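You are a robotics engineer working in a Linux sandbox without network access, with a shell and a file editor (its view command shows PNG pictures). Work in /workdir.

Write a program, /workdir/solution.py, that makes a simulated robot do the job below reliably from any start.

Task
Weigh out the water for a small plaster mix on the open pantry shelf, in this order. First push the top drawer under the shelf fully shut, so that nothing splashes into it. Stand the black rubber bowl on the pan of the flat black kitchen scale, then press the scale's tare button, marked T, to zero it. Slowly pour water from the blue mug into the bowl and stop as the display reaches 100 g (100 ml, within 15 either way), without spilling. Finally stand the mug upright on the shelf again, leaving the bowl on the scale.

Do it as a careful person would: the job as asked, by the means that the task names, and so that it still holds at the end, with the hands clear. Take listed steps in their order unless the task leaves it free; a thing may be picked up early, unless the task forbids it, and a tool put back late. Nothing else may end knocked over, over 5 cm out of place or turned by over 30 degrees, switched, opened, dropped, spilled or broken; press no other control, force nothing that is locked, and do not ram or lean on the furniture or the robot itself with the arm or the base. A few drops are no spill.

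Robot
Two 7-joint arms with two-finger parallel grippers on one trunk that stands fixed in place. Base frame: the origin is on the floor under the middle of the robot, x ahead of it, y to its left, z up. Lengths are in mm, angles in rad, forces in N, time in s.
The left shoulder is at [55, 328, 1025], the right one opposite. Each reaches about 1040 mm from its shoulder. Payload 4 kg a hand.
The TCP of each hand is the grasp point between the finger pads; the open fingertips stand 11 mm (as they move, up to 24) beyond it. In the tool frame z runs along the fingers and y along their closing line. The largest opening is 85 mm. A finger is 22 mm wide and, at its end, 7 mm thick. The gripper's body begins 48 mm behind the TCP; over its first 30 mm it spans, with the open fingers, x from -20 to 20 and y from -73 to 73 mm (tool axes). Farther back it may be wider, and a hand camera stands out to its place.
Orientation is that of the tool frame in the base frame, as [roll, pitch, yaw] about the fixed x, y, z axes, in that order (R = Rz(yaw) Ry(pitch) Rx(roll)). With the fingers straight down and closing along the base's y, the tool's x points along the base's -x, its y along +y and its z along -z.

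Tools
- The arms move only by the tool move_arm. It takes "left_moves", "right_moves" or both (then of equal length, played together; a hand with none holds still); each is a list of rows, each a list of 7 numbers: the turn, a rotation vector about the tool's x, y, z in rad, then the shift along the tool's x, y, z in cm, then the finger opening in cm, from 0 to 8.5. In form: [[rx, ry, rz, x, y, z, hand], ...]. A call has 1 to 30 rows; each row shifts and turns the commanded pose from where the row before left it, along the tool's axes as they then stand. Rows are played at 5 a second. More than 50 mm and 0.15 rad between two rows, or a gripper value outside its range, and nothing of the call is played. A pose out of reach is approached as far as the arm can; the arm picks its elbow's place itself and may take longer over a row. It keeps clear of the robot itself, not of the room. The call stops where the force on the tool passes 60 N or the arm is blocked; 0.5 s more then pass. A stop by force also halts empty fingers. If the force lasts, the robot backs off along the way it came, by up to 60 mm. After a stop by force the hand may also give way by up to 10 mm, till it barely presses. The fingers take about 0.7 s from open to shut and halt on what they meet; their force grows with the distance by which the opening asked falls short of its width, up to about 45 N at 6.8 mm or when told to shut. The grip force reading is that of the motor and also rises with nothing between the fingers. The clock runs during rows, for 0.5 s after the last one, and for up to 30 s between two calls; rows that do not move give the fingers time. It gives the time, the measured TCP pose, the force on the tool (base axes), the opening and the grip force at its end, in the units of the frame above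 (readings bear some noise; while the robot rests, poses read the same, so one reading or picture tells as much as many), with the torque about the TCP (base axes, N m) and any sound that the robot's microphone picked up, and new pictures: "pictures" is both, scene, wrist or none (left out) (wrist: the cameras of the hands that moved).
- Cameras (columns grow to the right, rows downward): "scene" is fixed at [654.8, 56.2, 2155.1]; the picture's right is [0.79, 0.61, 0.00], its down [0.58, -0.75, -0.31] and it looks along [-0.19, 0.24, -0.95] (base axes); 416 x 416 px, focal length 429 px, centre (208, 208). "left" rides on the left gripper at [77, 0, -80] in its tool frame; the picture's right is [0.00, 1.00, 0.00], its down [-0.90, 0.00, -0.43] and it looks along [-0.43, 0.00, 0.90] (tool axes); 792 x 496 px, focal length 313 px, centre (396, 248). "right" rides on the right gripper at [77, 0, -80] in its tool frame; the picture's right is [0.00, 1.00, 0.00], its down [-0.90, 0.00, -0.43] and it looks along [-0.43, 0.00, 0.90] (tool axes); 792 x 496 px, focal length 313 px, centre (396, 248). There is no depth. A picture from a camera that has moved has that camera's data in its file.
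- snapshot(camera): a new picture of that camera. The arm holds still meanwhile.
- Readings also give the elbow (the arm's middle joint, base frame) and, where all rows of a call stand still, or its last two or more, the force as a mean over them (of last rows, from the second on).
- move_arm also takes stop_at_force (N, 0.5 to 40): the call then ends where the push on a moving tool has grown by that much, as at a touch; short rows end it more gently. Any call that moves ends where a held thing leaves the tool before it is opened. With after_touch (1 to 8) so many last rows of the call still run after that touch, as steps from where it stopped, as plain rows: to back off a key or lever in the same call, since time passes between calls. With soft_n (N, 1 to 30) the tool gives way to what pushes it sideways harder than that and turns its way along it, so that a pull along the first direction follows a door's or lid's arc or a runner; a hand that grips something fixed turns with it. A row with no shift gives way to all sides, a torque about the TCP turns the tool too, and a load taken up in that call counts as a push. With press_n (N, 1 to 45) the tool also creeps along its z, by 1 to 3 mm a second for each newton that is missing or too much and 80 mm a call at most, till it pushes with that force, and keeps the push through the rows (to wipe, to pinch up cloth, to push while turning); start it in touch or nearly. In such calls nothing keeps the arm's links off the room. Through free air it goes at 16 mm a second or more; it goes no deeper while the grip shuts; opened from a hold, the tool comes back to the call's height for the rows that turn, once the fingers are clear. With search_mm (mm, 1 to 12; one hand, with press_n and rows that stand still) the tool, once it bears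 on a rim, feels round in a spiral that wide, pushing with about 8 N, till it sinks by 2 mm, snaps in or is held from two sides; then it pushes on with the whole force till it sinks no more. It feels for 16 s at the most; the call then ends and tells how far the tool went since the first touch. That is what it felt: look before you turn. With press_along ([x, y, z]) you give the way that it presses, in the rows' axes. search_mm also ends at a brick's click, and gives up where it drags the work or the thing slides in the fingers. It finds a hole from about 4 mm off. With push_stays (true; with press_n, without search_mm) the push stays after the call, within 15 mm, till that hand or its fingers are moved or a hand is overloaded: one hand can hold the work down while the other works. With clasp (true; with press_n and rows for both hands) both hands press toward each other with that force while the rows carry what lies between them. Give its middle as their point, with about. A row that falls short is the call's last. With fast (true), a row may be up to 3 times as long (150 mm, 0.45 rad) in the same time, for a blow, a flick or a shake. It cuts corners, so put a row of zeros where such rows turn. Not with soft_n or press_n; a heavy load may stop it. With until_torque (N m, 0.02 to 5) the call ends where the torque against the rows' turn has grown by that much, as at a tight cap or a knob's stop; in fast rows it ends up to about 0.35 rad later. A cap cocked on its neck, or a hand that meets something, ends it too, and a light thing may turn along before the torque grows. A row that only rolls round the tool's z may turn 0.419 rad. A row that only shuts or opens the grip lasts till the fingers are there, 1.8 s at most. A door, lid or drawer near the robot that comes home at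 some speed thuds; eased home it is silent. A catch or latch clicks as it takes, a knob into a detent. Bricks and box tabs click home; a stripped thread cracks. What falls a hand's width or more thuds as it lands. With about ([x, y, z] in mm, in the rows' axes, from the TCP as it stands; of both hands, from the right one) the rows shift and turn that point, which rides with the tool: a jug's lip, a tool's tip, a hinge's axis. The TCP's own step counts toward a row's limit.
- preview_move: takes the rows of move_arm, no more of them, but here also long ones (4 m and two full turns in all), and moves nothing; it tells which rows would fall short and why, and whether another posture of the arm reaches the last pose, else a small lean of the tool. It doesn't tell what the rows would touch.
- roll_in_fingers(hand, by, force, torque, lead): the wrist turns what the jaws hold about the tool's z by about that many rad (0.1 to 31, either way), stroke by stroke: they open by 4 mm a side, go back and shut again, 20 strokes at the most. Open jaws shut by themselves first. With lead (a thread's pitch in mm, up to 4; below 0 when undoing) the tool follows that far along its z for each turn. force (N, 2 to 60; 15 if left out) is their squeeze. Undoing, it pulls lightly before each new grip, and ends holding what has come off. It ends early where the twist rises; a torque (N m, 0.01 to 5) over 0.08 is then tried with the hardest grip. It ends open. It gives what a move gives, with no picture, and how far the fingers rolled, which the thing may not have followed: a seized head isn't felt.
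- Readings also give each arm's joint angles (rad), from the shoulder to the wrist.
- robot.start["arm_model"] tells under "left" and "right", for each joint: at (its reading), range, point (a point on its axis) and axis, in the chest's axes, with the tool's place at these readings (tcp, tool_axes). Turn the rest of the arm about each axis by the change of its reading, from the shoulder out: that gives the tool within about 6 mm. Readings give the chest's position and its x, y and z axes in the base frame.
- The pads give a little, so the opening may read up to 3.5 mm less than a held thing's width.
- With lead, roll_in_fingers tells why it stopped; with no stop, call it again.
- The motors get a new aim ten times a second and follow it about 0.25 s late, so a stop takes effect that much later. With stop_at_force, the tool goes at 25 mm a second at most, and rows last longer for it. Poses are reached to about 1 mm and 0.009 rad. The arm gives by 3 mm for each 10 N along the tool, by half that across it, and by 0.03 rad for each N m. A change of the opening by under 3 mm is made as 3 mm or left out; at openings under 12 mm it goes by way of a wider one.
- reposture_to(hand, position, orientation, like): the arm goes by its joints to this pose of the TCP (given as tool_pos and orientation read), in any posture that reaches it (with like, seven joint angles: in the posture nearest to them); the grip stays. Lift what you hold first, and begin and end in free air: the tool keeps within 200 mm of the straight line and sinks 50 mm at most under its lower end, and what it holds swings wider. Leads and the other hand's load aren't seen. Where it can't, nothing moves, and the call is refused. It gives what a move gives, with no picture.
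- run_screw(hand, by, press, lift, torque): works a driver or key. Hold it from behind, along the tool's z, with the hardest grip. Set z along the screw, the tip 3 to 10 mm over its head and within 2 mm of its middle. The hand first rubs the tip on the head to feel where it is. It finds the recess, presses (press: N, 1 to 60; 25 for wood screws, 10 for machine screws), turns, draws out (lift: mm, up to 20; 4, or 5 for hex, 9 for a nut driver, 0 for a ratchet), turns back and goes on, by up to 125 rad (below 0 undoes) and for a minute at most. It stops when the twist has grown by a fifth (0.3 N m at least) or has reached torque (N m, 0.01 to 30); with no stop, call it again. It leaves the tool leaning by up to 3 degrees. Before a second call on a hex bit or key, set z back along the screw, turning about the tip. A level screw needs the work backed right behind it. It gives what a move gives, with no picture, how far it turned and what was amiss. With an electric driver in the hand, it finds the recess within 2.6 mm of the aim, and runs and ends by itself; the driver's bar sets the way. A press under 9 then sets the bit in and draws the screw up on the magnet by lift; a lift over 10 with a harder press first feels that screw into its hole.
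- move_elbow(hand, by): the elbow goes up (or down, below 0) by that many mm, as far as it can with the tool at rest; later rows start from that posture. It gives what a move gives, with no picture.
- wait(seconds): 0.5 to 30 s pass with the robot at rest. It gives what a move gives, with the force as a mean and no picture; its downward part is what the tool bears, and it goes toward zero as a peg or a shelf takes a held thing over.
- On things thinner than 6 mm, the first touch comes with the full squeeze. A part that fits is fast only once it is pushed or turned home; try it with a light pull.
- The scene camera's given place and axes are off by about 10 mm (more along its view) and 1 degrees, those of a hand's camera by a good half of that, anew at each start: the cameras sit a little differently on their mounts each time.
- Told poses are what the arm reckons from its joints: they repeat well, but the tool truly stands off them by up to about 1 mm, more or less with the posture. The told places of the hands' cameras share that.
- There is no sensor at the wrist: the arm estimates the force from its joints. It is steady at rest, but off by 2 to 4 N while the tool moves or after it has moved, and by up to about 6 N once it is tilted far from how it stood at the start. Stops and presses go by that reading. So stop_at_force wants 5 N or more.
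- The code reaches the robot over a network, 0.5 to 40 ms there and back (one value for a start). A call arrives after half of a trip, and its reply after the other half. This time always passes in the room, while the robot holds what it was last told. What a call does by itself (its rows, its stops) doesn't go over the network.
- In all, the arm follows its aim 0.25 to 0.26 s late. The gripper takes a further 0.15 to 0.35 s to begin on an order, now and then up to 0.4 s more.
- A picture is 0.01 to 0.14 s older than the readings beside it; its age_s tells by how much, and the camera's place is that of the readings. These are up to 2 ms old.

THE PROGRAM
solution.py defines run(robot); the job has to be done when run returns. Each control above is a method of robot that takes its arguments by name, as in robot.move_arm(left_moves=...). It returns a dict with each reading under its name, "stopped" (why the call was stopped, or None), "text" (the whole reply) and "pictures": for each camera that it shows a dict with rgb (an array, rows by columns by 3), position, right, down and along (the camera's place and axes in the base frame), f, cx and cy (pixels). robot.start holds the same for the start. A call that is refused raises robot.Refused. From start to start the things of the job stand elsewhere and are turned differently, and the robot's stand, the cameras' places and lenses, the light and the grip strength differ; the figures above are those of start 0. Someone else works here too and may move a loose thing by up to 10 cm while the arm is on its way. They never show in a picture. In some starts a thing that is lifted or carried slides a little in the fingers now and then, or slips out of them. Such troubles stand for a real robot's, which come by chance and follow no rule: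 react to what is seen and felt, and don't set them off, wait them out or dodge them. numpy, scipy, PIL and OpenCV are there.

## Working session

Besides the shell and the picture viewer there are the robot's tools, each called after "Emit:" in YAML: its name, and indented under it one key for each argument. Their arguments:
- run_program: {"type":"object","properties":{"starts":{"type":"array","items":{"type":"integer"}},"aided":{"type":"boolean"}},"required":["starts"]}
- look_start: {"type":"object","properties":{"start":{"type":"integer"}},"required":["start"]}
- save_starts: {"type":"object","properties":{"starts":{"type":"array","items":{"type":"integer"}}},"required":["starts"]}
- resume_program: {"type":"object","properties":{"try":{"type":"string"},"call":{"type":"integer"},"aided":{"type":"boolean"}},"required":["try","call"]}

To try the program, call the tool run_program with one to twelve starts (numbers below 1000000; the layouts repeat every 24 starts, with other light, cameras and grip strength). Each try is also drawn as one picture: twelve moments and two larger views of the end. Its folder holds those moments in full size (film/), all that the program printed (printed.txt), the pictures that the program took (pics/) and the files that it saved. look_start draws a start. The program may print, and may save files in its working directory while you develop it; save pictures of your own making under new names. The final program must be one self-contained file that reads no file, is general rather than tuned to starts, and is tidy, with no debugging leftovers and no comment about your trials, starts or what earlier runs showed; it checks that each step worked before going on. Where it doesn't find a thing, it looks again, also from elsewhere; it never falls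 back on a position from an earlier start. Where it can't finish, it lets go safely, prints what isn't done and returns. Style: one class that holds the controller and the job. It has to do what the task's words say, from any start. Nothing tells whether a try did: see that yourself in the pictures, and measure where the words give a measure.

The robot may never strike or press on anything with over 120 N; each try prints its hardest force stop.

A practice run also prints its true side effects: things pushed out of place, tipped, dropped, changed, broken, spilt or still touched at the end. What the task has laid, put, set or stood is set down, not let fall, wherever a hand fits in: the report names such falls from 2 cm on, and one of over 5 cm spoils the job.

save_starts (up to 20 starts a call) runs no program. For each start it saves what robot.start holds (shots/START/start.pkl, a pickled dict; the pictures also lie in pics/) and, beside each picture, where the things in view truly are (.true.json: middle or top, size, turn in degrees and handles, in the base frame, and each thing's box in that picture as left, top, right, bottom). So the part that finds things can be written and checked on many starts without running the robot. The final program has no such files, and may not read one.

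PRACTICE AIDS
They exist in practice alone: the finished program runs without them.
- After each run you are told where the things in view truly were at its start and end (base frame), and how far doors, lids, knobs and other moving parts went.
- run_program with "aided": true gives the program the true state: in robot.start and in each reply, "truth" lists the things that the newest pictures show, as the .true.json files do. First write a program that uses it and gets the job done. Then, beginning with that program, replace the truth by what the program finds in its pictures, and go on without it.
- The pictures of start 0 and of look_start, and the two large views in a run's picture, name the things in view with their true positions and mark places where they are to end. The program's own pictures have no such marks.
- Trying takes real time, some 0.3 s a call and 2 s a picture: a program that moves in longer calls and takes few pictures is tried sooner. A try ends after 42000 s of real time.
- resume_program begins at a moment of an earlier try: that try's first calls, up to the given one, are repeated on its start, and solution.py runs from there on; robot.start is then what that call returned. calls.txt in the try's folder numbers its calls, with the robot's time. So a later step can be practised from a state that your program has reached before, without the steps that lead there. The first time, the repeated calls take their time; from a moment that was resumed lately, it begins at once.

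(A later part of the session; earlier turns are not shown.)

View /workdir/dev/scenes0.png

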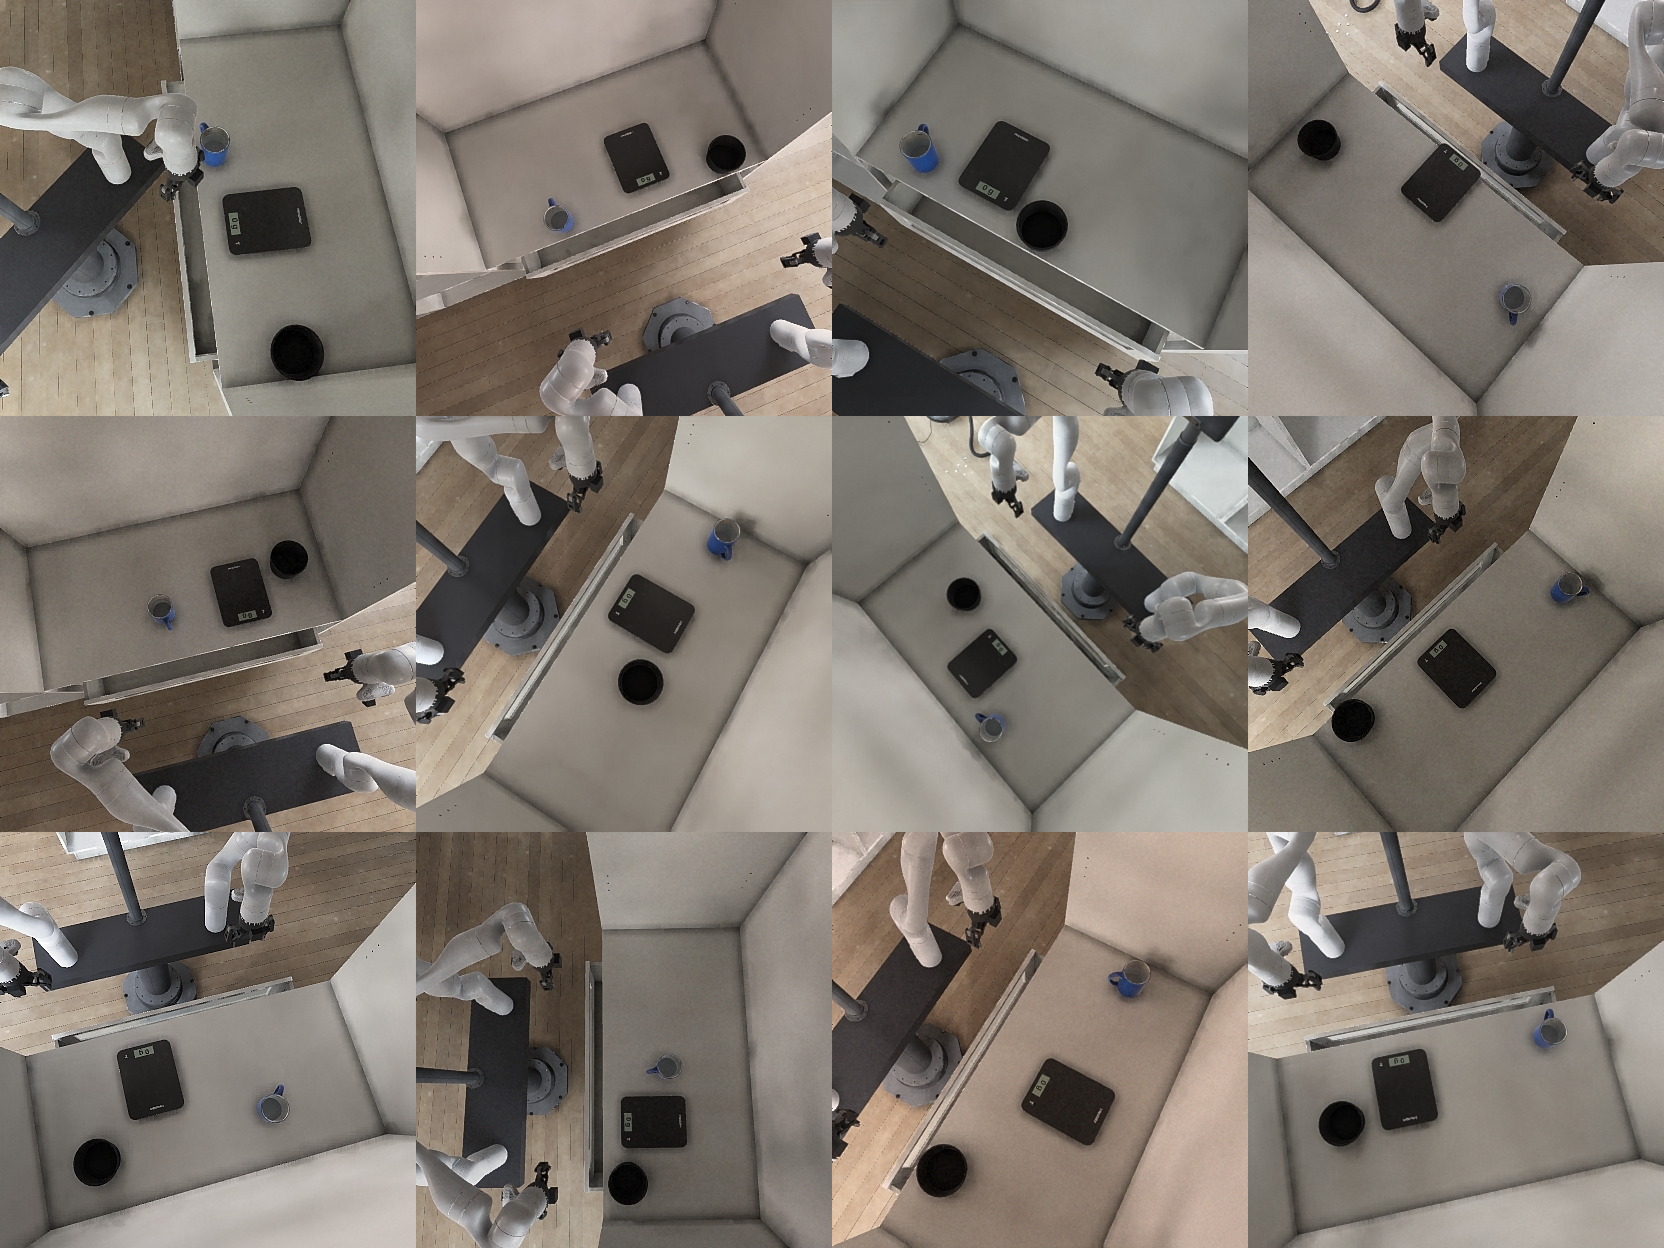

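View /workdir/dev/scenes12.png

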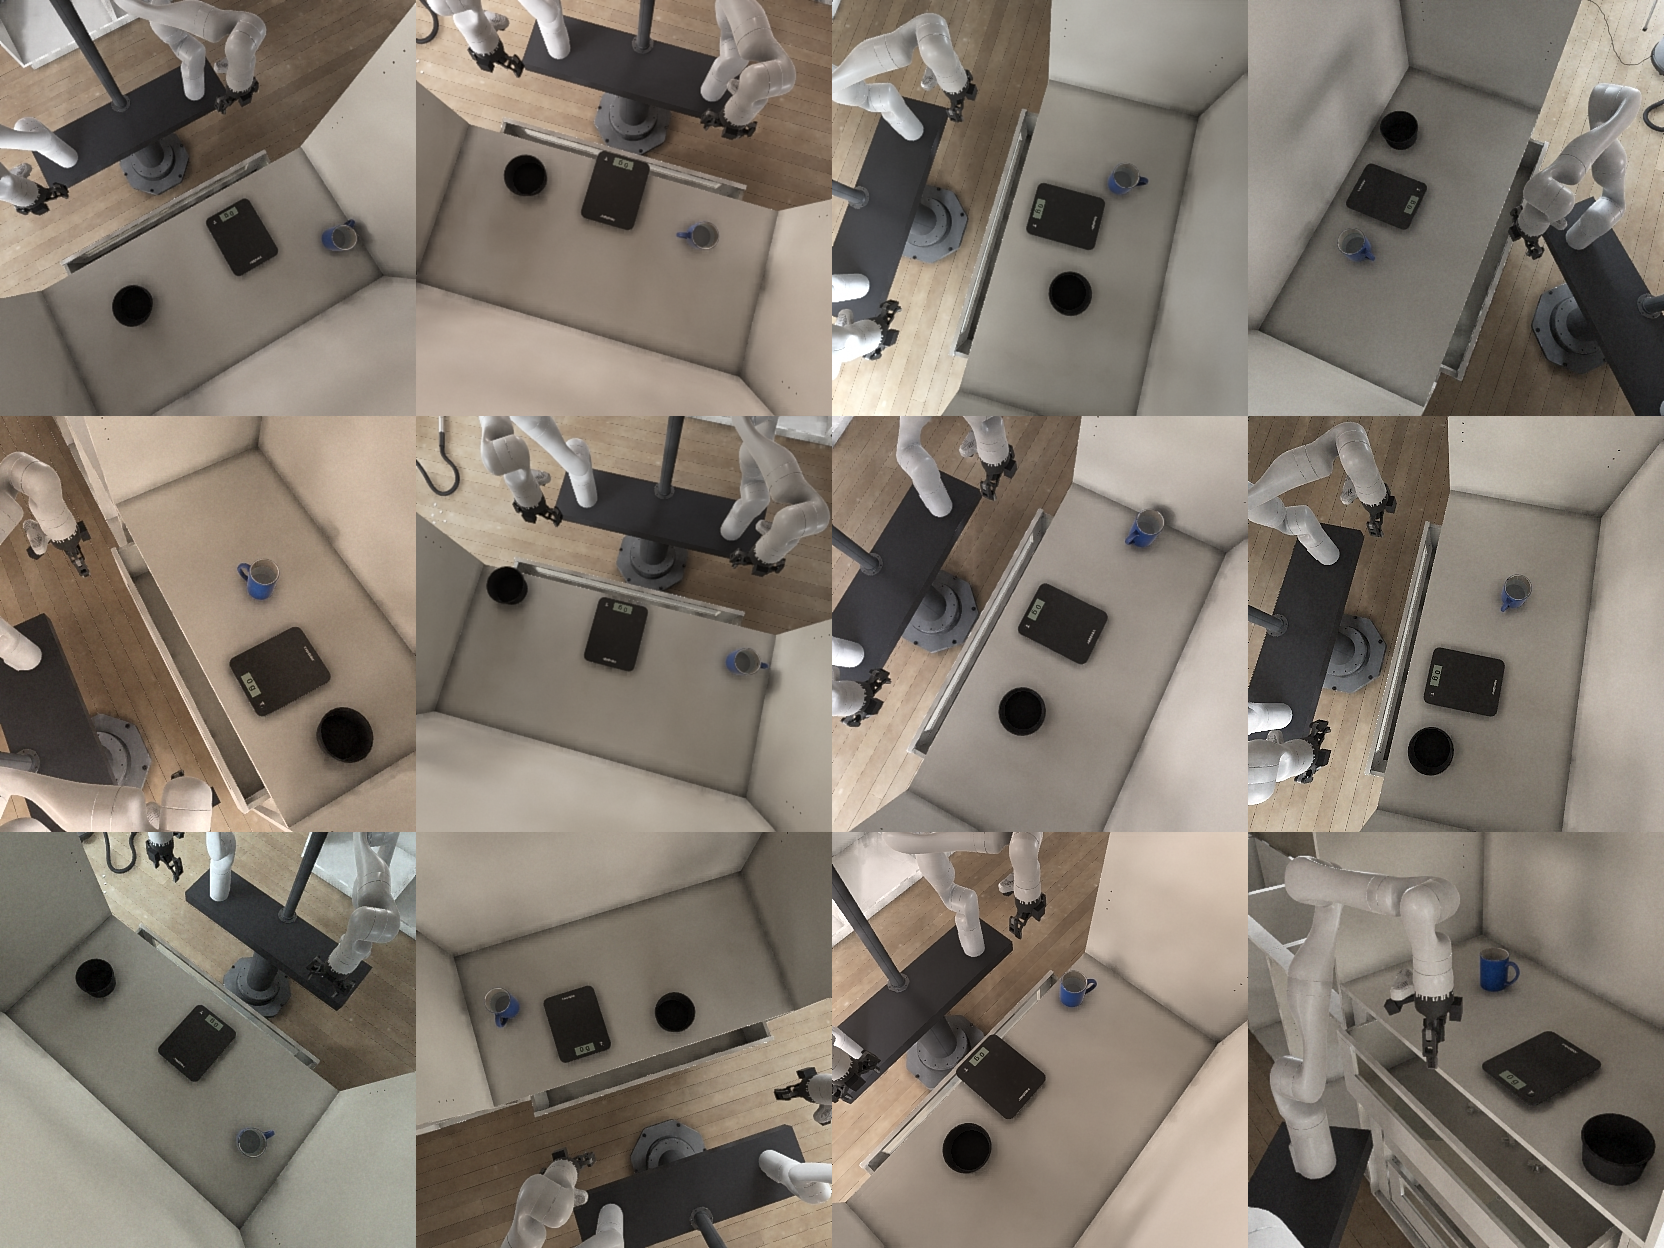

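```bash
cd /workdir; cat > dev/mont.py <<'E'
import pickle, sys, numpy as np
from PIL import Image
def mont(imgs, cols, scale=1.0, out='dev/m.png'):
    imgs=[Image.fromarray(i) if isinstance(i,np.ndarray) else i for i in imgs]
    imgs=[i.resize((int(i.width*scale),int(i.height*scale)),Image.LANCZOS) for i in imgs]
    w=max(i.width for i in imgs); h=max(i.height for i in imgs)
    im=Image.new('RGB',(w*cols,h*((len(imgs)+cols-1)//cols)))
    for k,i in enumerate(imgs): im.paste(i,(w*(k%cols),h*(k//cols)))
    im.save(out)
def st(i): return pickle.load(open(f'/workdir/shots/{i}/start.pkl','rb'))
if __name__=='__main__':
    mont([st(i)['pictures'][c]['rgb'] for i in [2,15,22] for c in ['left','right']],2,1.0,'dev/m.png')
    mont([st(i)['pictures']['scene']['rgb'] for i in [23,1,16,35]],2,2.0,'dev/m2.png')
E
python3 dev/mont.py
```

```text
(no output)
```

View /workdir/dev/m.png

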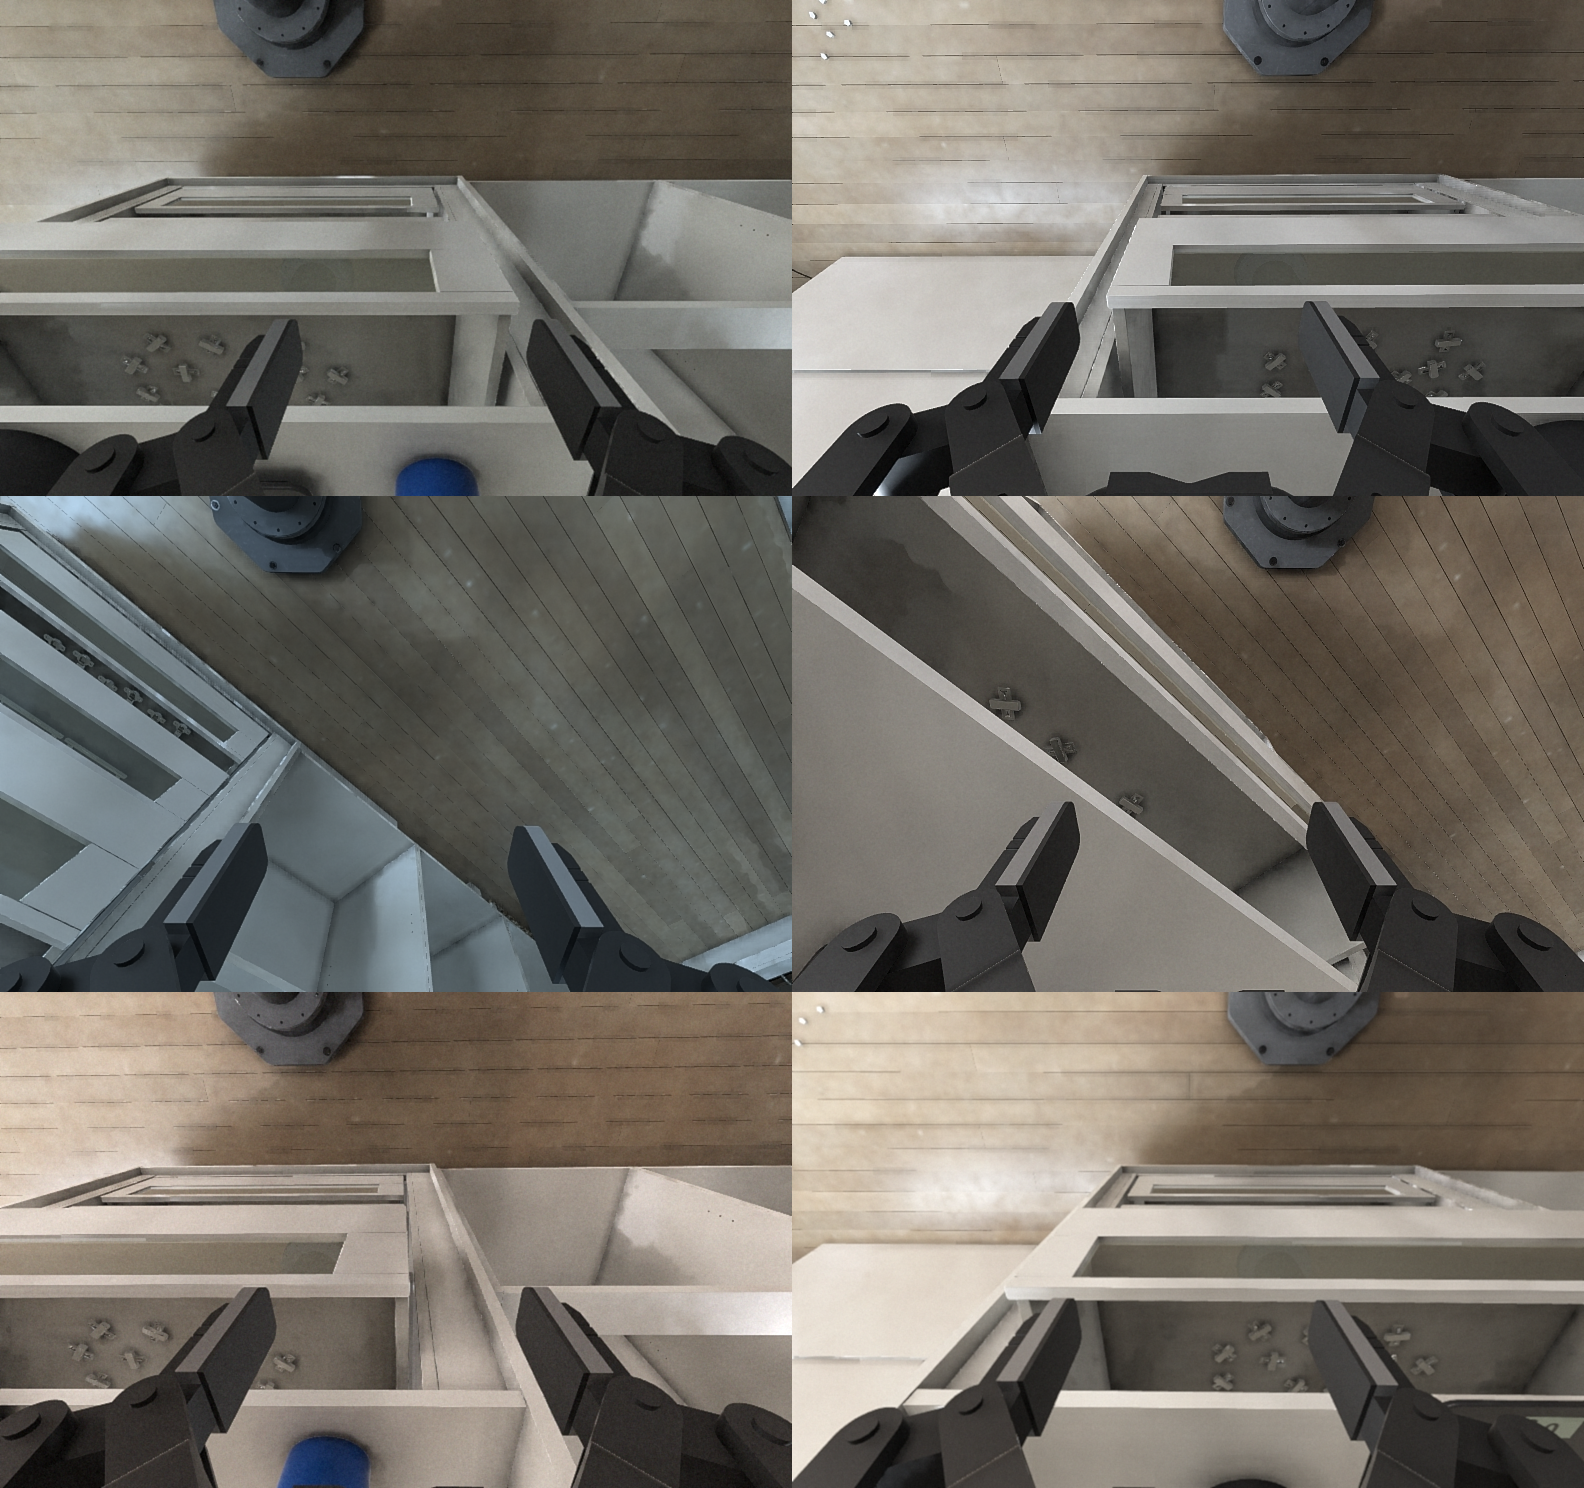

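View /workdir/dev/m2.png

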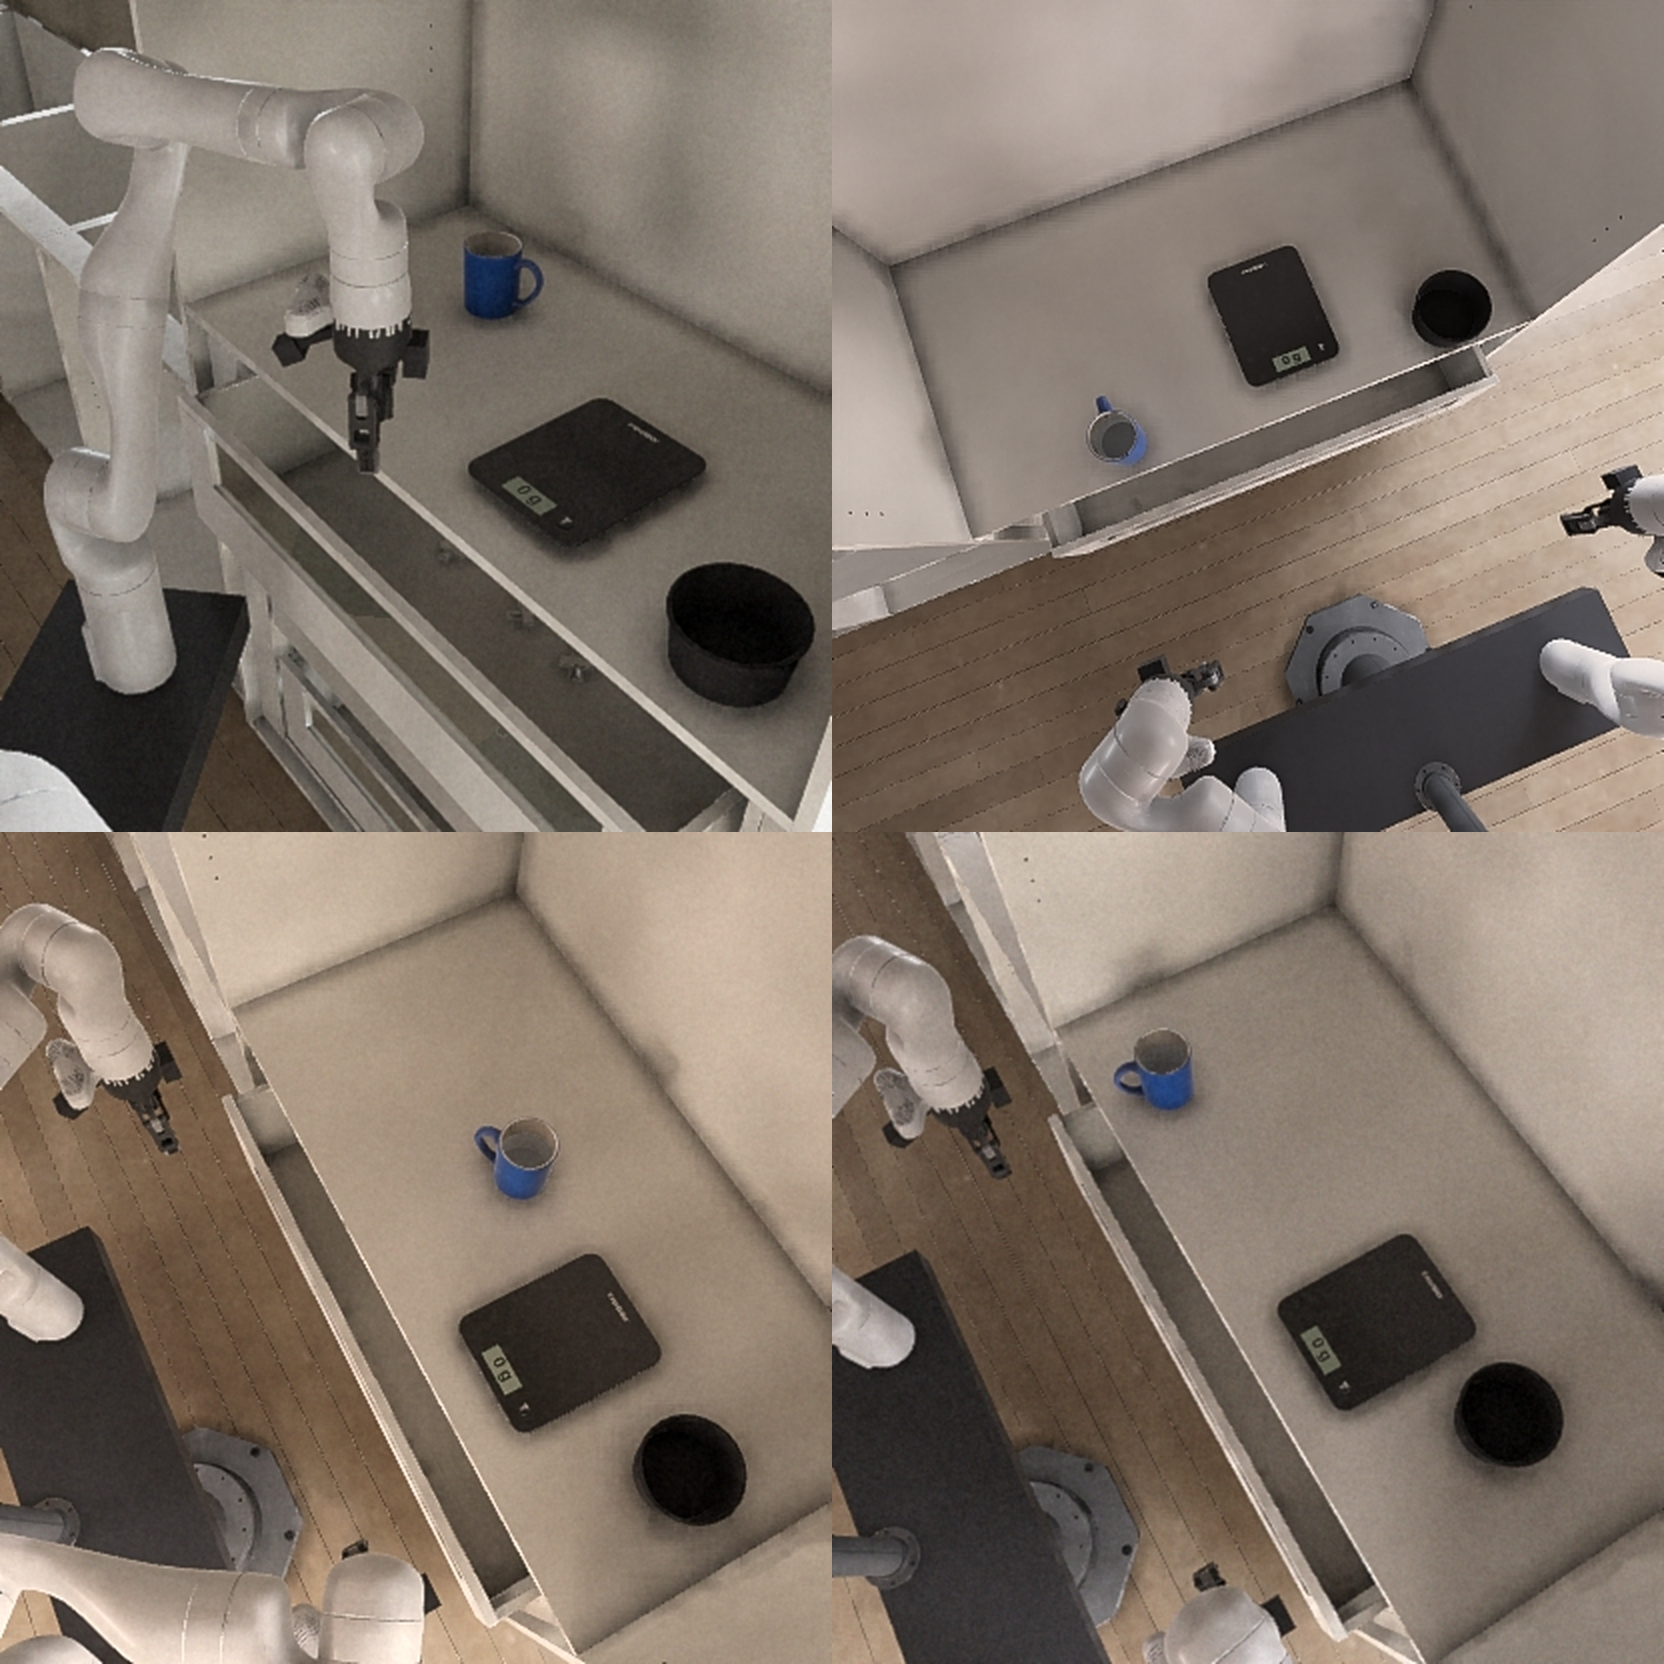

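```bash
cd /workdir; cat > dev/xlib.py <<'E'
import numpy as np, pickle, time
from scipy.spatial.transform import Rotation as Rot
np.set_printoptions(precision=3, suppress=True, linewidth=200)
def unit(v): v=np.asarray(v,float); return v/np.linalg.norm(v)
def axes(z,xh):
    z=unit(z); x=unit(np.asarray(xh,float)-z*np.dot(xh,z)); return np.column_stack([x,np.cross(z,x),z])
class X:
    def __init__(s,robot):
        s.r=robot; s.last=robot.start; s.grip={h:min(85,robot.start[h+'_grip_width']) for h in ('left','right')}; s.log=[]
        s.truth={}; s.note(robot.start)
    def note(s,o):
        s.last=o
        for t in o.get('truth',[]) or []: s.truth[t['name']]=t
        return o
    def shelf(s):
        sh=s.truth['pantry shelf']; a=np.radians(sh['yaw']); s.U=np.array([np.cos(a),np.sin(a),0]); s.V=np.array([-np.sin(a),np.cos(a),0]); s.W=np.array([0,0,1.]); s.O=np.array(sh['top']); s.S=np.column_stack([s.U,s.V,s.W])
    def P(s,u,v,w): return s.O+s.S@np.array([u,v,w],float)
    def L(s,p): return s.S.T@(np.asarray(p)-s.O)
    def D(s,az,el):
        a,e=np.radians(az),np.radians(el); return s.S@np.array([np.sin(a)*np.cos(e),np.cos(a)*np.cos(e),-np.sin(e)])
    def RR(s,az,el,roll=0):
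        return axes(s.D(az,el),s.D(az,el-90))@Rot.from_rotvec([0,0,np.radians(roll)]).as_matrix()
    def pose(s,h): return np.array(s.last[h+'_tool_pos']),Rot.from_euler('xyz',s.last[h+'_orientation']).as_matrix()
    def rows(s,h,way,step=40,turn=0.12,grip=None):
        p,R=s.pose(h); rows=[]; g=(s.grip[h] if grip is None else grip)/10
        for p1,R1 in way:
            rv=Rot.from_matrix(R.T@R1).as_rotvec(); d=p1-p
            n=int(max(1,np.ceil(np.linalg.norm(d)/step),np.ceil(np.linalg.norm(rv)/turn)))
            for k in range(n):
                rows.append([*(rv/n),*(R.T@d/n/10),g]); R=R@Rot.from_rotvec(rv/n).as_matrix()
            p=p1
        return [[float(a) for a in r] for r in rows]
    def go(s,h,p,R=None,step=40,turn=0.12,grip=None,show=True,**kw):
        if R is None: R=s.pose(h)[1]
        return s.path(h,[(np.asarray(p,float),R)],step,turn,grip,show,**kw)
    def path(s,h,way,step=40,turn=0.12,grip=None,show=True,**kw):
        if grip is not None: s.grip[h]=grip
        rows=s.rows(h,way,step,turn); p,R=way[-1]
        for i in range(0,len(rows),30):
            o=s.note(s.r.move_arm(**{h+'_moves':rows[i:i+30]},**kw))
            if o['stopped']: break
        if show: s.show(h,p,R)
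        return o
    def show(s,h,p=None,R=None):
        o=s.last; a,B=s.pose(h)
        print(f"t={o['time']:.1f}",h,'at',s.L(a).round(1),'err',None if p is None else ((a-p).round(1),Rot.from_matrix(R.T@B).as_rotvec()),'F',o[h+'_ft_force'],o[h+'_ft_torque'],'w',o[h+'_grip_width'],o[h+'_grip_force'],'q',o[h+'_joint angles'],'stop',o['stopped'])
    def fingers(s,h,g,**kw):
        s.grip[h]=g; o=s.note(s.r.move_arm(**{h+'_moves':[[0,0,0,0,0,0,g/10]]},**kw)); s.show(h); return o
    def snap(s,c):
        o=s.r.snapshot(camera=c)
        for t in o.get('truth',[]) or []: s.truth[t['name']]=t
        return o
E
cat > dev/e1.py <<'E'
def run(robot):
    x=X(robot); x.shelf()
    print([m for m in dir(robot) if not m.startswith('_')])
    for h,sg in (('left',1),('right',-1)):
        p,R=x.pose(h)
        p=p+[0,0,150]
        x.go(h,p)
        R1=R@Rot.from_rotvec([0,0,sg*1.57]).as_matrix(); R2=R@Rot.from_rotvec([0,0,sg*3.14]).as_matrix()
        print(robot.preview_move(**{h+'_moves':x.rows(h,[(p,R1),(p,R2)])})['text'])
        o=x.path(h,[(p,R1),(p,R2)])
        print(o['text'])
        x.go(h,x.P(-sg*200,-400,250),x.RR(0,20),pictures='both')
        x.go(h,x.P(-sg*200,-400,350),x.RR(-sg*20,-10),pictures='wrist')
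        x.go(h,x.P(-sg*300,-250,250),x.RR(-sg*10,45),pictures='wrist')
        x.go(h,x.P(-sg*300,-150,200),x.RR(0,75),pictures='both')
        x.go(h,x.P(-sg*100,-150,130),x.RR(0,70),pictures='wrist')
        x.go(h,x.P(-sg*200,-400,250),x.RR(0,45))
        x.go(h,x.P(-sg*200,-400,0),x.RR(0,45),pictures='both')
        x.go(h,x.P(-sg*300,-400,200),x.RR(0,60))
    o=x.snap('left'); print(o.keys(), o['text'])
E
cat dev/xlib.py dev/e1.py > solution.py
```

```text
(no output)
```

Emit:
run_program:
  starts: [2]
  aided: true

```text
start 2: the program ran to its end; ended at 20 s after 23 calls; force stops 0; side effects: none; picture: runs/003_start2/film.png
truly, at the start (base frame, mm): top pantry drawer middle [718.0, 15.0, 805.0], slid to 100.0 (shut 0.0, open 430.0); rubber bowl middle [601.0, -8.0, 1064.0], turned -163.0 degrees; kitchen scale pan top [728.0, 166.0, 1052.0], turned -90.0 degrees; kitchen scale tare button middle [624.0, 111.0, 1053.0], slid to -0.0 (shut 0.0, open 2.0); mug middle [635.0, 371.0, 1081.0], turned 23.0 degrees; pantry shelf top [796.0, 29.0, 1034.0], turned -90.0 degrees; kitchen scale middle [710.0, 166.0, 1043.0], turned -90.0 degrees
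truly, at the end (base frame, mm): top pantry drawer middle [718.0, 15.0, 805.0], slid to 100.0 (shut 0.0, open 430.0); rubber bowl middle [601.0, -8.0, 1064.0], turned -163.0 degrees; kitchen scale pan top [728.0, 166.0, 1052.0], turned -90.0 degrees; kitchen scale tare button middle [624.0, 111.0, 1053.0], slid to -0.0 (shut 0.0, open 2.0); mug middle [635.0, 371.0, 1081.0], turned 23.0 degrees; pantry shelf top [796.0, 29.0, 1034.0], turned -90.0 degrees; kitchen scale middle [710.0, 166.0, 1043.0], turned -90.0 degrees
truly, parts that move: top pantry drawer slides from 0 (shut) to 430 (open) mm: 100 at the start, 100 to 100 on the way, 100 at the end; kitchen scale tare button slides from 0 (shut) to 2 (open) mm: -0 at the start, -0 to -0 on the way, -0 at the end
2, 3.065]
left_elbow: [166.0, 447.9, 1414.9]
right_tool_pos: [373.5, -335.4, 1278.8]
right_orientation: [-3.14, 0.002, -3.123]
right_ft_force: [0.1, -0.2, 0.9]
right_ft_torque: [0.02, 0.04, -0.14]
right_grip_width: 85.1
right_grip_force: 0.0
right_joint angles: [2.053, -0.14, 1.88, 1.044, 0.15, 2.049, 3.061]
right_elbow: [96.0, -370.1, 1442.0]
right hand out of reach, approached as far as the arm can: row 1 (row 1: joint 6, 7 at its end (1 is at the shoulder); short by 0.0 mm and 0.087 rad)
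right joints allow a turn about the tool's z of: [6.283, 0.0]
chest position: [0.1, 0.2, 1024.8]
chest axes: [[1.0, 0.0, 0.0], [0.0, 1.0, 0.0], [0.0, 0.0, 1.0]]
t=14.0 right at [ 361.9 -422.5  245. ] err (array([ -22.5, -161.9,   -5. ]), array([-1.768,  0.017,  2.538])) F [-1.0, -0.3, 0.6] [0.04, -0.1, -0.09] w 85.1 0.1 q [2.086, -0.136, 1.873, 1.047, 0.188, 2.049, 3.051] stop None
t=14.7 right at [ 360.8 -423.2  247.5] err (array([ -23.2, -160.8, -102.5]), array([-2.139, -0.392,  1.84 ])) F [-0.8, -0.4, 0.4] [0.1, -0.06, -0.07] w 85.1 0.0 q [2.079, -0.124, 1.864, 1.045, 0.195, 2.049, 3.07] stop None
t=15.6 right at [ 358.9 -419.1  247.5] err (array([-169.1,  -58.9,   -2.5]), array([-1.02 , -0.056,  2.604])) F [-0.5, -0.3, 1.6] [0.02, -0.02, 0.02] w 85.1 0.0 q [2.039, -0.183, 1.644, 1.056, 0.323, 2.051, 3.06] stop None
t=16.3 right at [ 357.2 -412.9  244.7] err (array([-262.9,  -57.2,   44.7]), array([-0.326,  0.111,  2.884])) F [-0.5, -1.4, 1.1] [0.29, -0.02, 0.04] w 85.1 0.1 q [2.066, -0.225, 1.578, 1.063, 0.382, 2.049, 3.061] stop None
t=17.3 right at [ 347.  -403.2  238.4] err (array([-253.2, -247. ,  108.4]), array([-0.424,  0.098,  2.755])) F [0.0, -1.2, 1.6] [0.24, 0.02, 0.0] w 85.1 0.0 q [2.159, -0.286, 1.517, 1.079, 0.476, 2.053, 3.06] stop None
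t=18.0 right at [ 343.4 -402.6  235.6] err (array([  -2.6, -143.4,  -14.4]), array([-0.976, -0.014,  2.547])) F [0.1, -0.7, 0.5] [0.14, 0.04, -0.08] w 85.1 0.1 q [2.155, -0.302, 1.45, 1.103, 0.517, 2.047, 3.061] stop None
t=19.1 right at [ 330.4 -403.4  213.9] err (array([  -3.4, -130.4,  213.9]), array([-0.893, -0.014,  2.33 ])) F [-0.1, -0.7, 1.5] [0.21, 0.1, 0.01] w 85.1 0.0 q [2.225, -0.389, 1.271, 1.232, 0.67, 2.051, 3.061] stop None
t=19.8 right at [ 329.8 -404.   212.9] err (array([ -4. , -29.8,  12.9]), array([-0.571,  0.1  ,  2.413])) F [-0.1, -0.6, 1.9] [0.25, 0.03, 0.0] w 85.1 0.1 q [2.218, -0.389, 1.257, 1.244, 0.675, 2.046, 3.068] stop None
dict_keys(['stopped', 'text', 'taken', 'truth', 'pictures']) taken
```

```bash
cd /workdir; ls runs/003_start2 runs/003_start2/*; head -60 runs/003_start2/printed.txt; cat runs/003_start2/calls.txt | cut -c1-200 | head
```

```text
runs/003_start2/calls.txt
runs/003_start2/film.png
runs/003_start2/printed.txt
runs/003_start2/solution.py

runs/003_start2:
calls.txt
film
film.png
pics
printed.txt
solution.py

runs/003_start2/film:
00_0s.png
01_4s.png
02_4s.png
03_6s.png
04_9s.png
05_9s.png
06_14s.png
07_14s.png
08_16s.png
09_19s.png
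10_19s.png
11_20s.png

runs/003_start2/pics:
000_left.json
000_left.png
000_right.json
000_right.png
000_scene.json
000_scene.png
004_left.json
004_left.png
004_scene.json
004_scene.png
005_left.json
005_left.png
006_left.json
006_left.png
007_left.json
007_left.png
007_scene.json
007_scene.png
008_left.json
008_left.png
010_left.json
010_left.png
010_scene.json
010_scene.png
015_right.json
015_right.png
015_scene.json
015_scene.png
016_right.json
016_right.png
017_right.json
017_right.png
018_right.json
018_right.png
018_scene.json
018_scene.png
019_right.json
019_right.png
021_right.json
021_right.png
021_scene.json
021_scene.png
023_left.json
023_left.png
['Refused', 'start']
t=2.7 left at [-306.4 -422.5  245.1] err (array([-0.2,  0.1,  0.2]), array([0.001, 0.004, 0.001])) F [-1.0, -1.3, -1.5] [0.18, -0.12, -0.19] w 85.1 0.1 q [2.101, -0.136, 1.944, 1.037, 0.14, 2.054, 3.054] stop None
left hand would fall short: row 1, 2, 3, 4, 5, 6, 7, 8, 9, 10, 11, 12, 13, 14, 15, 16, 17, 18, 19, 20, 21, 22, 23, 24, 25, 26, 27, 28 (row 1: joint 6, 7 at its end (1 is at the shoulder); short by 1.0 mm and 0.087 rad; another posture of the arm reaches the last pose)
t=3.5 left at [-305.8 -422.6  245. ] err (array([-0.3, -0.5,  0.1]), array([-0.006,  0.006, -3.121])) F [-0.8, -1.6, 0.5] [0.29, -0.05, -0.14] w 85.1 0.0 q [2.054, -0.138, 1.876, 1.044, 0.154, 2.047, 3.058] stop None
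time: 3.5
left_tool_pos: [373.4, 334.8, 1279.0]
left_orientation: [3.138, 0.004, 3.122]
left_ft_force: [-0.8, -1.6, 0.5]
left_ft_torque: [0.29, -0.05, -0.14]
left_grip_width: 85.1
left_grip_force: 0.0
left_joint angles: [2.054, -0.138, 1.876, 1.044, 0.154, 2.047, 3.058]
left_elbow: [96.0, 369.9, 1441.9]
left hand out of reach, approached as far as the arm can: row 1 (row 1: joint 6, 7 at its end (1 is at the shoulder); short by 1.0 mm and 0.087 rad)
right_tool_pos: [373.6, -335.9, 1128.7]
right_orientation: [-3.14, 0.0, -3.141]
right_ft_force: [0.2, -0.6, -0.8]
right_ft_torque: [0.09, 0.11, -0.02]
right_grip_width: 85.1
right_grip_force: 0.1
right_joint angles: [1.826, -0.489, 1.22, 1.623, 0.463, 1.688, 2.552]
right_elbow: [117.9, -513.9, 1398.9]
left joints allow a turn about the tool's z of: [0.0, -6.283]
chest position: [0.1, 0.1, 1024.8]
chest axes: [[1.0, 0.0, 0.0], [0.0, 1.0, 0.0001], [0.0, -0.0001, 1.0]]
t=4.2 left at [-304.4 -422.1  245.9] err (array([-22.1, 104.4,  -4.1]), array([ 1.771,  0.019, -2.544])) F [-1.0, -0.8, -0.6] [0.06, -0.03, -0.08] w 85.1 0.0 q [2.091, -0.141, 1.871, 1.04, 0.192, 2.054, 3.044] stop None
t=4.9 left at [-303.7 -422.9  247.2] err (array([ -22.9,  103.7, -102.8]), array([ 2.155, -0.383, -1.842])) F [-1.2, 0.9, -1.1] [-0.09, -0.01, -0.22] w 85.1 0.2 q [2.089, -0.133, 1.868, 1.042, 0.199, 2.054, 3.053] stop None
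t=5.6 left at [-304.3 -422.   246.1] err (array([-172. ,    4.3,   -3.9]), array([ 1.086, -0.054, -2.689])) F [-0.8, -0.5, 0.0] [0.09, -0.09, -0.11] w 85.1 0.1 q [2.065, -0.143, 1.812, 1.049, 0.225, 2.049, 3.058] stop None
t=6.4 left at [-304.2 -416.7  246. ] err (array([-266.7,    4.2,   46. ]), array([ 0.374,  0.089, -3.019])) F [-0.2, -0.9, -2.4] [0.17, 0.05, -0.19] w 85.1 0.0 q [2.115, -0.166, 1.81, 1.038, 0.264, 2.053, 3.054] stop None
t=7.3 left at [-292.7 -401.2  239.6] err (array([-251.2,  192.7,  109.6]), array([ 0.477,  0.083, -2.87 ])) F [1.1, -0.2, 0.5] [0.07, 0.17, -0.05] w 85.1 0.0 q [2.231, -0.237, 1.747, 1.035, 0.374, 2.053, 3.056] stop None
t=8.0 left at [-290.4 -401.7  240.4] err (array([-1.7, 90.4, -9.6]), array([ 1.069,  0.032, -2.673])) F [0.5, -0.5, 0.3] [0.11, 0.18, -0.15] w 85.1 0.1 q [2.243, -0.229, 1.744, 1.04, 0.393, 2.051, 3.065] stop None
t=9.3 left at [-276.7 -401.1  203.1] err (array([ -1.1,  76.7, 203.1]), array([ 0.903,  0.029, -2.295])) F [-0.8, -1.0, 0.2] [0.16, -0.02, 0.02] w 85.1 0.2 q [2.25, -0.398, 1.286, 1.274, 0.7, 2.046, 3.058] stop None
t=10.1 left at [-277.1 -402.4  202.4] err (array([ -2.4, -22.9,   2.4]), array([ 0.59 ,  0.136, -2.384])) F [-0.8, -0.2, 1.9] [0.0, -0.05, -0.06] w 85.1 0.0 q [2.236, -0.401, 1.267, 1.285, 0.702, 2.04, 3.065] stop None
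t=12.5 right at [ 364.6 -422.4  244.6] err (array([ 0. ,  0.2, -0.1]), array([-0.   , -0.001, -0.001])) F [0.8, -0.3, 1.2] [0.15, 0.02, -0.09] w 85.1 0.0 q [2.059, -0.138, 1.89, 1.044, 0.15, 2.049, 3.046] stop None
right hand would fall short: row 1, 2, 3, 4, 5, 6, 7, 8, 9, 10, 11, 12, 13, 14, 15, 16, 17, 18, 19, 20, 21, 22, 23, 24, 25, 26, 27, 28 (row 1: joint 6, 7 at its end (1 is at the shoulder); short by 0.0 mm and 0.087 rad; another posture of the arm reaches the last pose)
t=13.2 right at [ 364.4 -422.5  244.8] err (array([-0.1,  0.4,  0.1]), array([ 0.003, -0.   ,  3.122])) F [0.1, -0.2, 0.9] [0.02, 0.04, -0.14] w 85.1 0.0 q [2.053, -0.14, 1.88, 1.044, 0.15, 2.049, 3.061] stop None
time: 13.2
left_tool_pos: [393.7, 305.5, 1236.5]
left_orientation: [2.869, -0.051, 2.513]
left_ft_force: [-1.1, -0.3, 1.8]
left_ft_torque: [0.1, -0.22, -0.11]
left_grip_width: 85.1
left_grip_force: 0.1
left_joint angles: [2.239, -0.4, 1.271, 1.281, 0.702, 2.042, 3.065]
left_elbow: [166.0, 447.9, 1414.9]
right_tool_pos: [373.5, -335.4, 1278.8]
right_orientation: [-3.14, 0.002, -3.123]
right_ft_force: [0.1, -0.2, 0.9]
right_ft_torque: [0.02, 0.04, -0.14]
right_grip_width: 85.1
right_grip_force: 0.0
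right_joint angles: [2.053, -0.14, 1.88, 1.044, 0.15, 2.049, 3.061]
right_elbow: [96.0, -370.1, 1442.0]
right hand out of reach, approached as far as the arm can: row 1 (row 1: joint 6, 7 at its end (1 is at the shoulder); short by 0.0 mm and 0.087 rad)
right joints allow a turn about the tool's z of: [6.283, 0.0]
chest position: [0.1, 0.2, 1024.8]
chest axes: [[1.0, 0.0, 0.0], [0.0, 1.0, 0.0], [0.0, 0.0, 1.0]]
t=14.0 right at [ 361.9 -422.5  245. ] err (array([ -22.5, -161.9,   -5. ]), array([-1.768,  0.017,  2.538])) F [-1.0, -0.3, 0.6] [0.04, -0.1, -0.09] w 85.1 0.1 q [2.086, -0.136, 1.873, 1.047, 0.188, 2.049, 3.051] stop None
t=14.7 right at [ 360.8 -423.2  247.5] err (array([ -23.2, -160.8, -102.5]), array([-2.139, -0.392,  1.84 ])) F [-0.8, -0.4, 0.4] [0.1, -0.06, -0.07] w 85.1 0.0 q [2.079, -0.124, 1.864, 1.045, 0.195, 2.049, 3.07] stop None
t=15.6 right at [ 358.9 -419.1  247.5] err (array([-169.1,  -58.9,   -2.5]), array([-1.02 , -0.056,  2.604])) F [-0.5, -0.3, 1.6] [0.02, -0.02, 0.02] w 85.1 0.0 q [2.039, -0.183, 1.644, 1.056, 0.323, 2.051, 3.06] stop None
1 2.7 s move_arm
2 2.8 s preview_move
3 3.5 s move_arm
4 4.2 s move_arm
5 4.9 s move_arm
6 5.6 s move_arm
7 6.4 s move_arm
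8 7.3 s move_arm
9 8.0 s move_arm
10 9.3 s move_arm
```

```bash
cd /workdir; cat > dev/e2.py <<'E'
def run(robot):
    x=X(robot); x.shelf()
    def both():
        o=x.last; print('   L',o['left_joint angles'],o['left_elbow'],'R',o['right_joint angles'],o['right_elbow'])
    for k in range(3):
        x.note(robot.wait(seconds=1)); both()
    for k in range(3):
        x.fingers('left',85); both()
    h='left'
    for k in range(15):
        p,R=x.pose(h); o=x.go(h,p+[0,0,10]); both()
    print(o['text'])
    for k in range(6):
        p,R=x.pose(h); o=x.go(h,p,R@Rot.from_rotvec([0,0,-0.5]).as_matrix()); both()
    print(o['text'])
E
cat dev/xlib.py dev/e2.py > solution.py
```

```text
(no output)
```

Emit:
run_program:
  starts: [2]
  aided: true

```text
start 2: the program ran to its end; ended at 27 s after 27 calls; force stops 0; side effects: none; picture: runs/004_start2/film.png
truly, at the start (base frame, mm): top pantry drawer middle [718.0, 15.0, 805.0], slid to 100.0 (shut 0.0, open 430.0); rubber bowl middle [601.0, -8.0, 1064.0], turned -163.0 degrees; kitchen scale pan top [728.0, 166.0, 1052.0], turned -90.0 degrees; kitchen scale tare button middle [624.0, 111.0, 1053.0], slid to -0.0 (shut 0.0, open 2.0); mug middle [635.0, 371.0, 1081.0], turned 23.0 degrees; pantry shelf top [796.0, 29.0, 1034.0], turned -90.0 degrees; kitchen scale middle [710.0, 166.0, 1043.0], turned -90.0 degrees
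truly, at the end (base frame, mm): top pantry drawer middle [718.0, 15.0, 805.0], slid to 100.0 (shut 0.0, open 430.0); rubber bowl middle [601.0, -8.0, 1064.0], turned -163.0 degrees; kitchen scale pan top [728.0, 166.0, 1052.0], turned -90.0 degrees; kitchen scale tare button middle [624.0, 111.0, 1053.0], slid to -0.0 (shut 0.0, open 2.0); mug middle [635.0, 371.0, 1081.0], turned 23.0 degrees; pantry shelf top [796.0, 29.0, 1034.0], turned -90.0 degrees; kitchen scale middle [710.0, 166.0, 1043.0], turned -90.0 degrees
truly, parts that move: top pantry drawer slides from 0 (shut) to 430 (open) mm: 100 at the start, 100 to 100 on the way, 100 at the end; kitchen scale tare button slides from 0 (shut) to 2 (open) mm: -0 at the start, -0 to -0 on the way, -0 at the end
0.6] [0.15, 0.04, -0.1] w 85.1 0.1 q [2.211, -0.11, 2.117, 1.037, 0.108, 2.051, 2.101] stop None
   L [2.211, -0.11, 2.117, 1.037, 0.108, 2.051, 2.101] [96.1, 354.1, 1443.8] R [1.826, -0.489, 1.22, 1.623, 0.463, 1.688, 2.552] [117.9, -513.9, 1398.9]
t=22.2 left at [-306.1 -422.4  244.8] err (array([-0.1, -0.1,  0.2]), array([ 0.003,  0.001, -0.006])) F [-0.5, -1.7, -0.8] [0.19, -0.16, -0.07] w 85.1 0.0 q [2.218, -0.105, 2.133, 1.037, 0.103, 2.047, 1.602] stop None
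   L [2.218, -0.105, 2.133, 1.037, 0.103, 2.047, 1.602] [94.9, 351.9, 1444.0] R [1.826, -0.489, 1.22, 1.623, 0.463, 1.688, 2.552] [117.9, -513.9, 1398.9]
t=23.7 left at [-306.1 -422.4  244.8] err (array([0., 0., 0.]), array([-0.003, -0.   ,  0.002])) F [-1.3, -0.5, -0.6] [0.13, -0.26, -0.1] w 85.1 0.1 q [2.29, -0.101, 2.224, 1.033, 0.093, 2.051, 1.119] stop None
   L [2.29, -0.101, 2.224, 1.033, 0.093, 2.051, 1.119] [96.2, 348.0, 1443.9] R [1.826, -0.489, 1.22, 1.623, 0.463, 1.688, 2.552] [117.9, -513.9, 1398.9]
t=25.2 left at [-306.5 -422.   244.6] err (array([ 0.4,  0.4, -0.2]), array([0.003, 0.   , 0.003])) F [-0.9, -1.0, 0.2] [0.08, -0.2, -0.15] w 85.1 0.0 q [2.286, -0.096, 2.227, 1.037, 0.089, 2.046, 0.627] stop None
   L [2.286, -0.096, 2.227, 1.037, 0.089, 2.046, 0.627] [95.2, 346.1, 1443.9] R [1.826, -0.489, 1.22, 1.623, 0.463, 1.688, 2.552] [117.9, -513.9, 1398.9]
t=26.8 left at [-306.2 -422.6  245. ] err (array([-0.6, -0.3,  0.4]), array([-0.002, -0.   , -0.006])) F [-0.3, 0.0, -0.6] [-0.04, -0.08, -0.15] w 85.1 0.2 q [2.361, -0.091, 2.321, 1.031, 0.077, 2.051, 0.134] stop None
   L [2.361, -0.091, 2.321, 1.031, 0.077, 2.051, 0.134] [95.0, 342.0, 1444.0] R [1.826, -0.489, 1.22, 1.623, 0.463, 1.688, 2.552] [117.9, -513.9, 1398.9]
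time: 26.8
left_tool_pos: [373.4, 335.2, 1279.0]
left_orientation: [-3.14, 0.003, -0.138]
left_ft_force: [-0.3, 0.0, -0.6]
left_ft_torque: [-0.04, -0.08, -0.15]
left_grip_width: 85.1
left_grip_force: 0.2
left_joint angles: [2.361, -0.091, 2.321, 1.031, 0.077, 2.051, 0.134]
left_elbow: [95.0, 342.0, 1444.0]
right_tool_pos: [373.6, -335.8, 1128.7]
right_orientation: [-3.14, 0.0, -3.141]
right_ft_force: [0.3, 0.3, 0.3]
right_ft_torque: [-0.07, 0.07, -0.1]
right_grip_width: 85.1
right_grip_force: 0.1
right_joint angles: [1.826, -0.489, 1.22, 1.623, 0.463, 1.688, 2.552]
right_elbow: [117.9, -513.9, 1398.9]
left joints allow a turn about the tool's z of: [2.967, -3.142]
chest position: [0.1, 0.2, 1024.8]
chest axes: [[1.0, 0.0, 0.0], [0.0, 1.0, 0.0], [0.0, 0.0, 1.0]]
```

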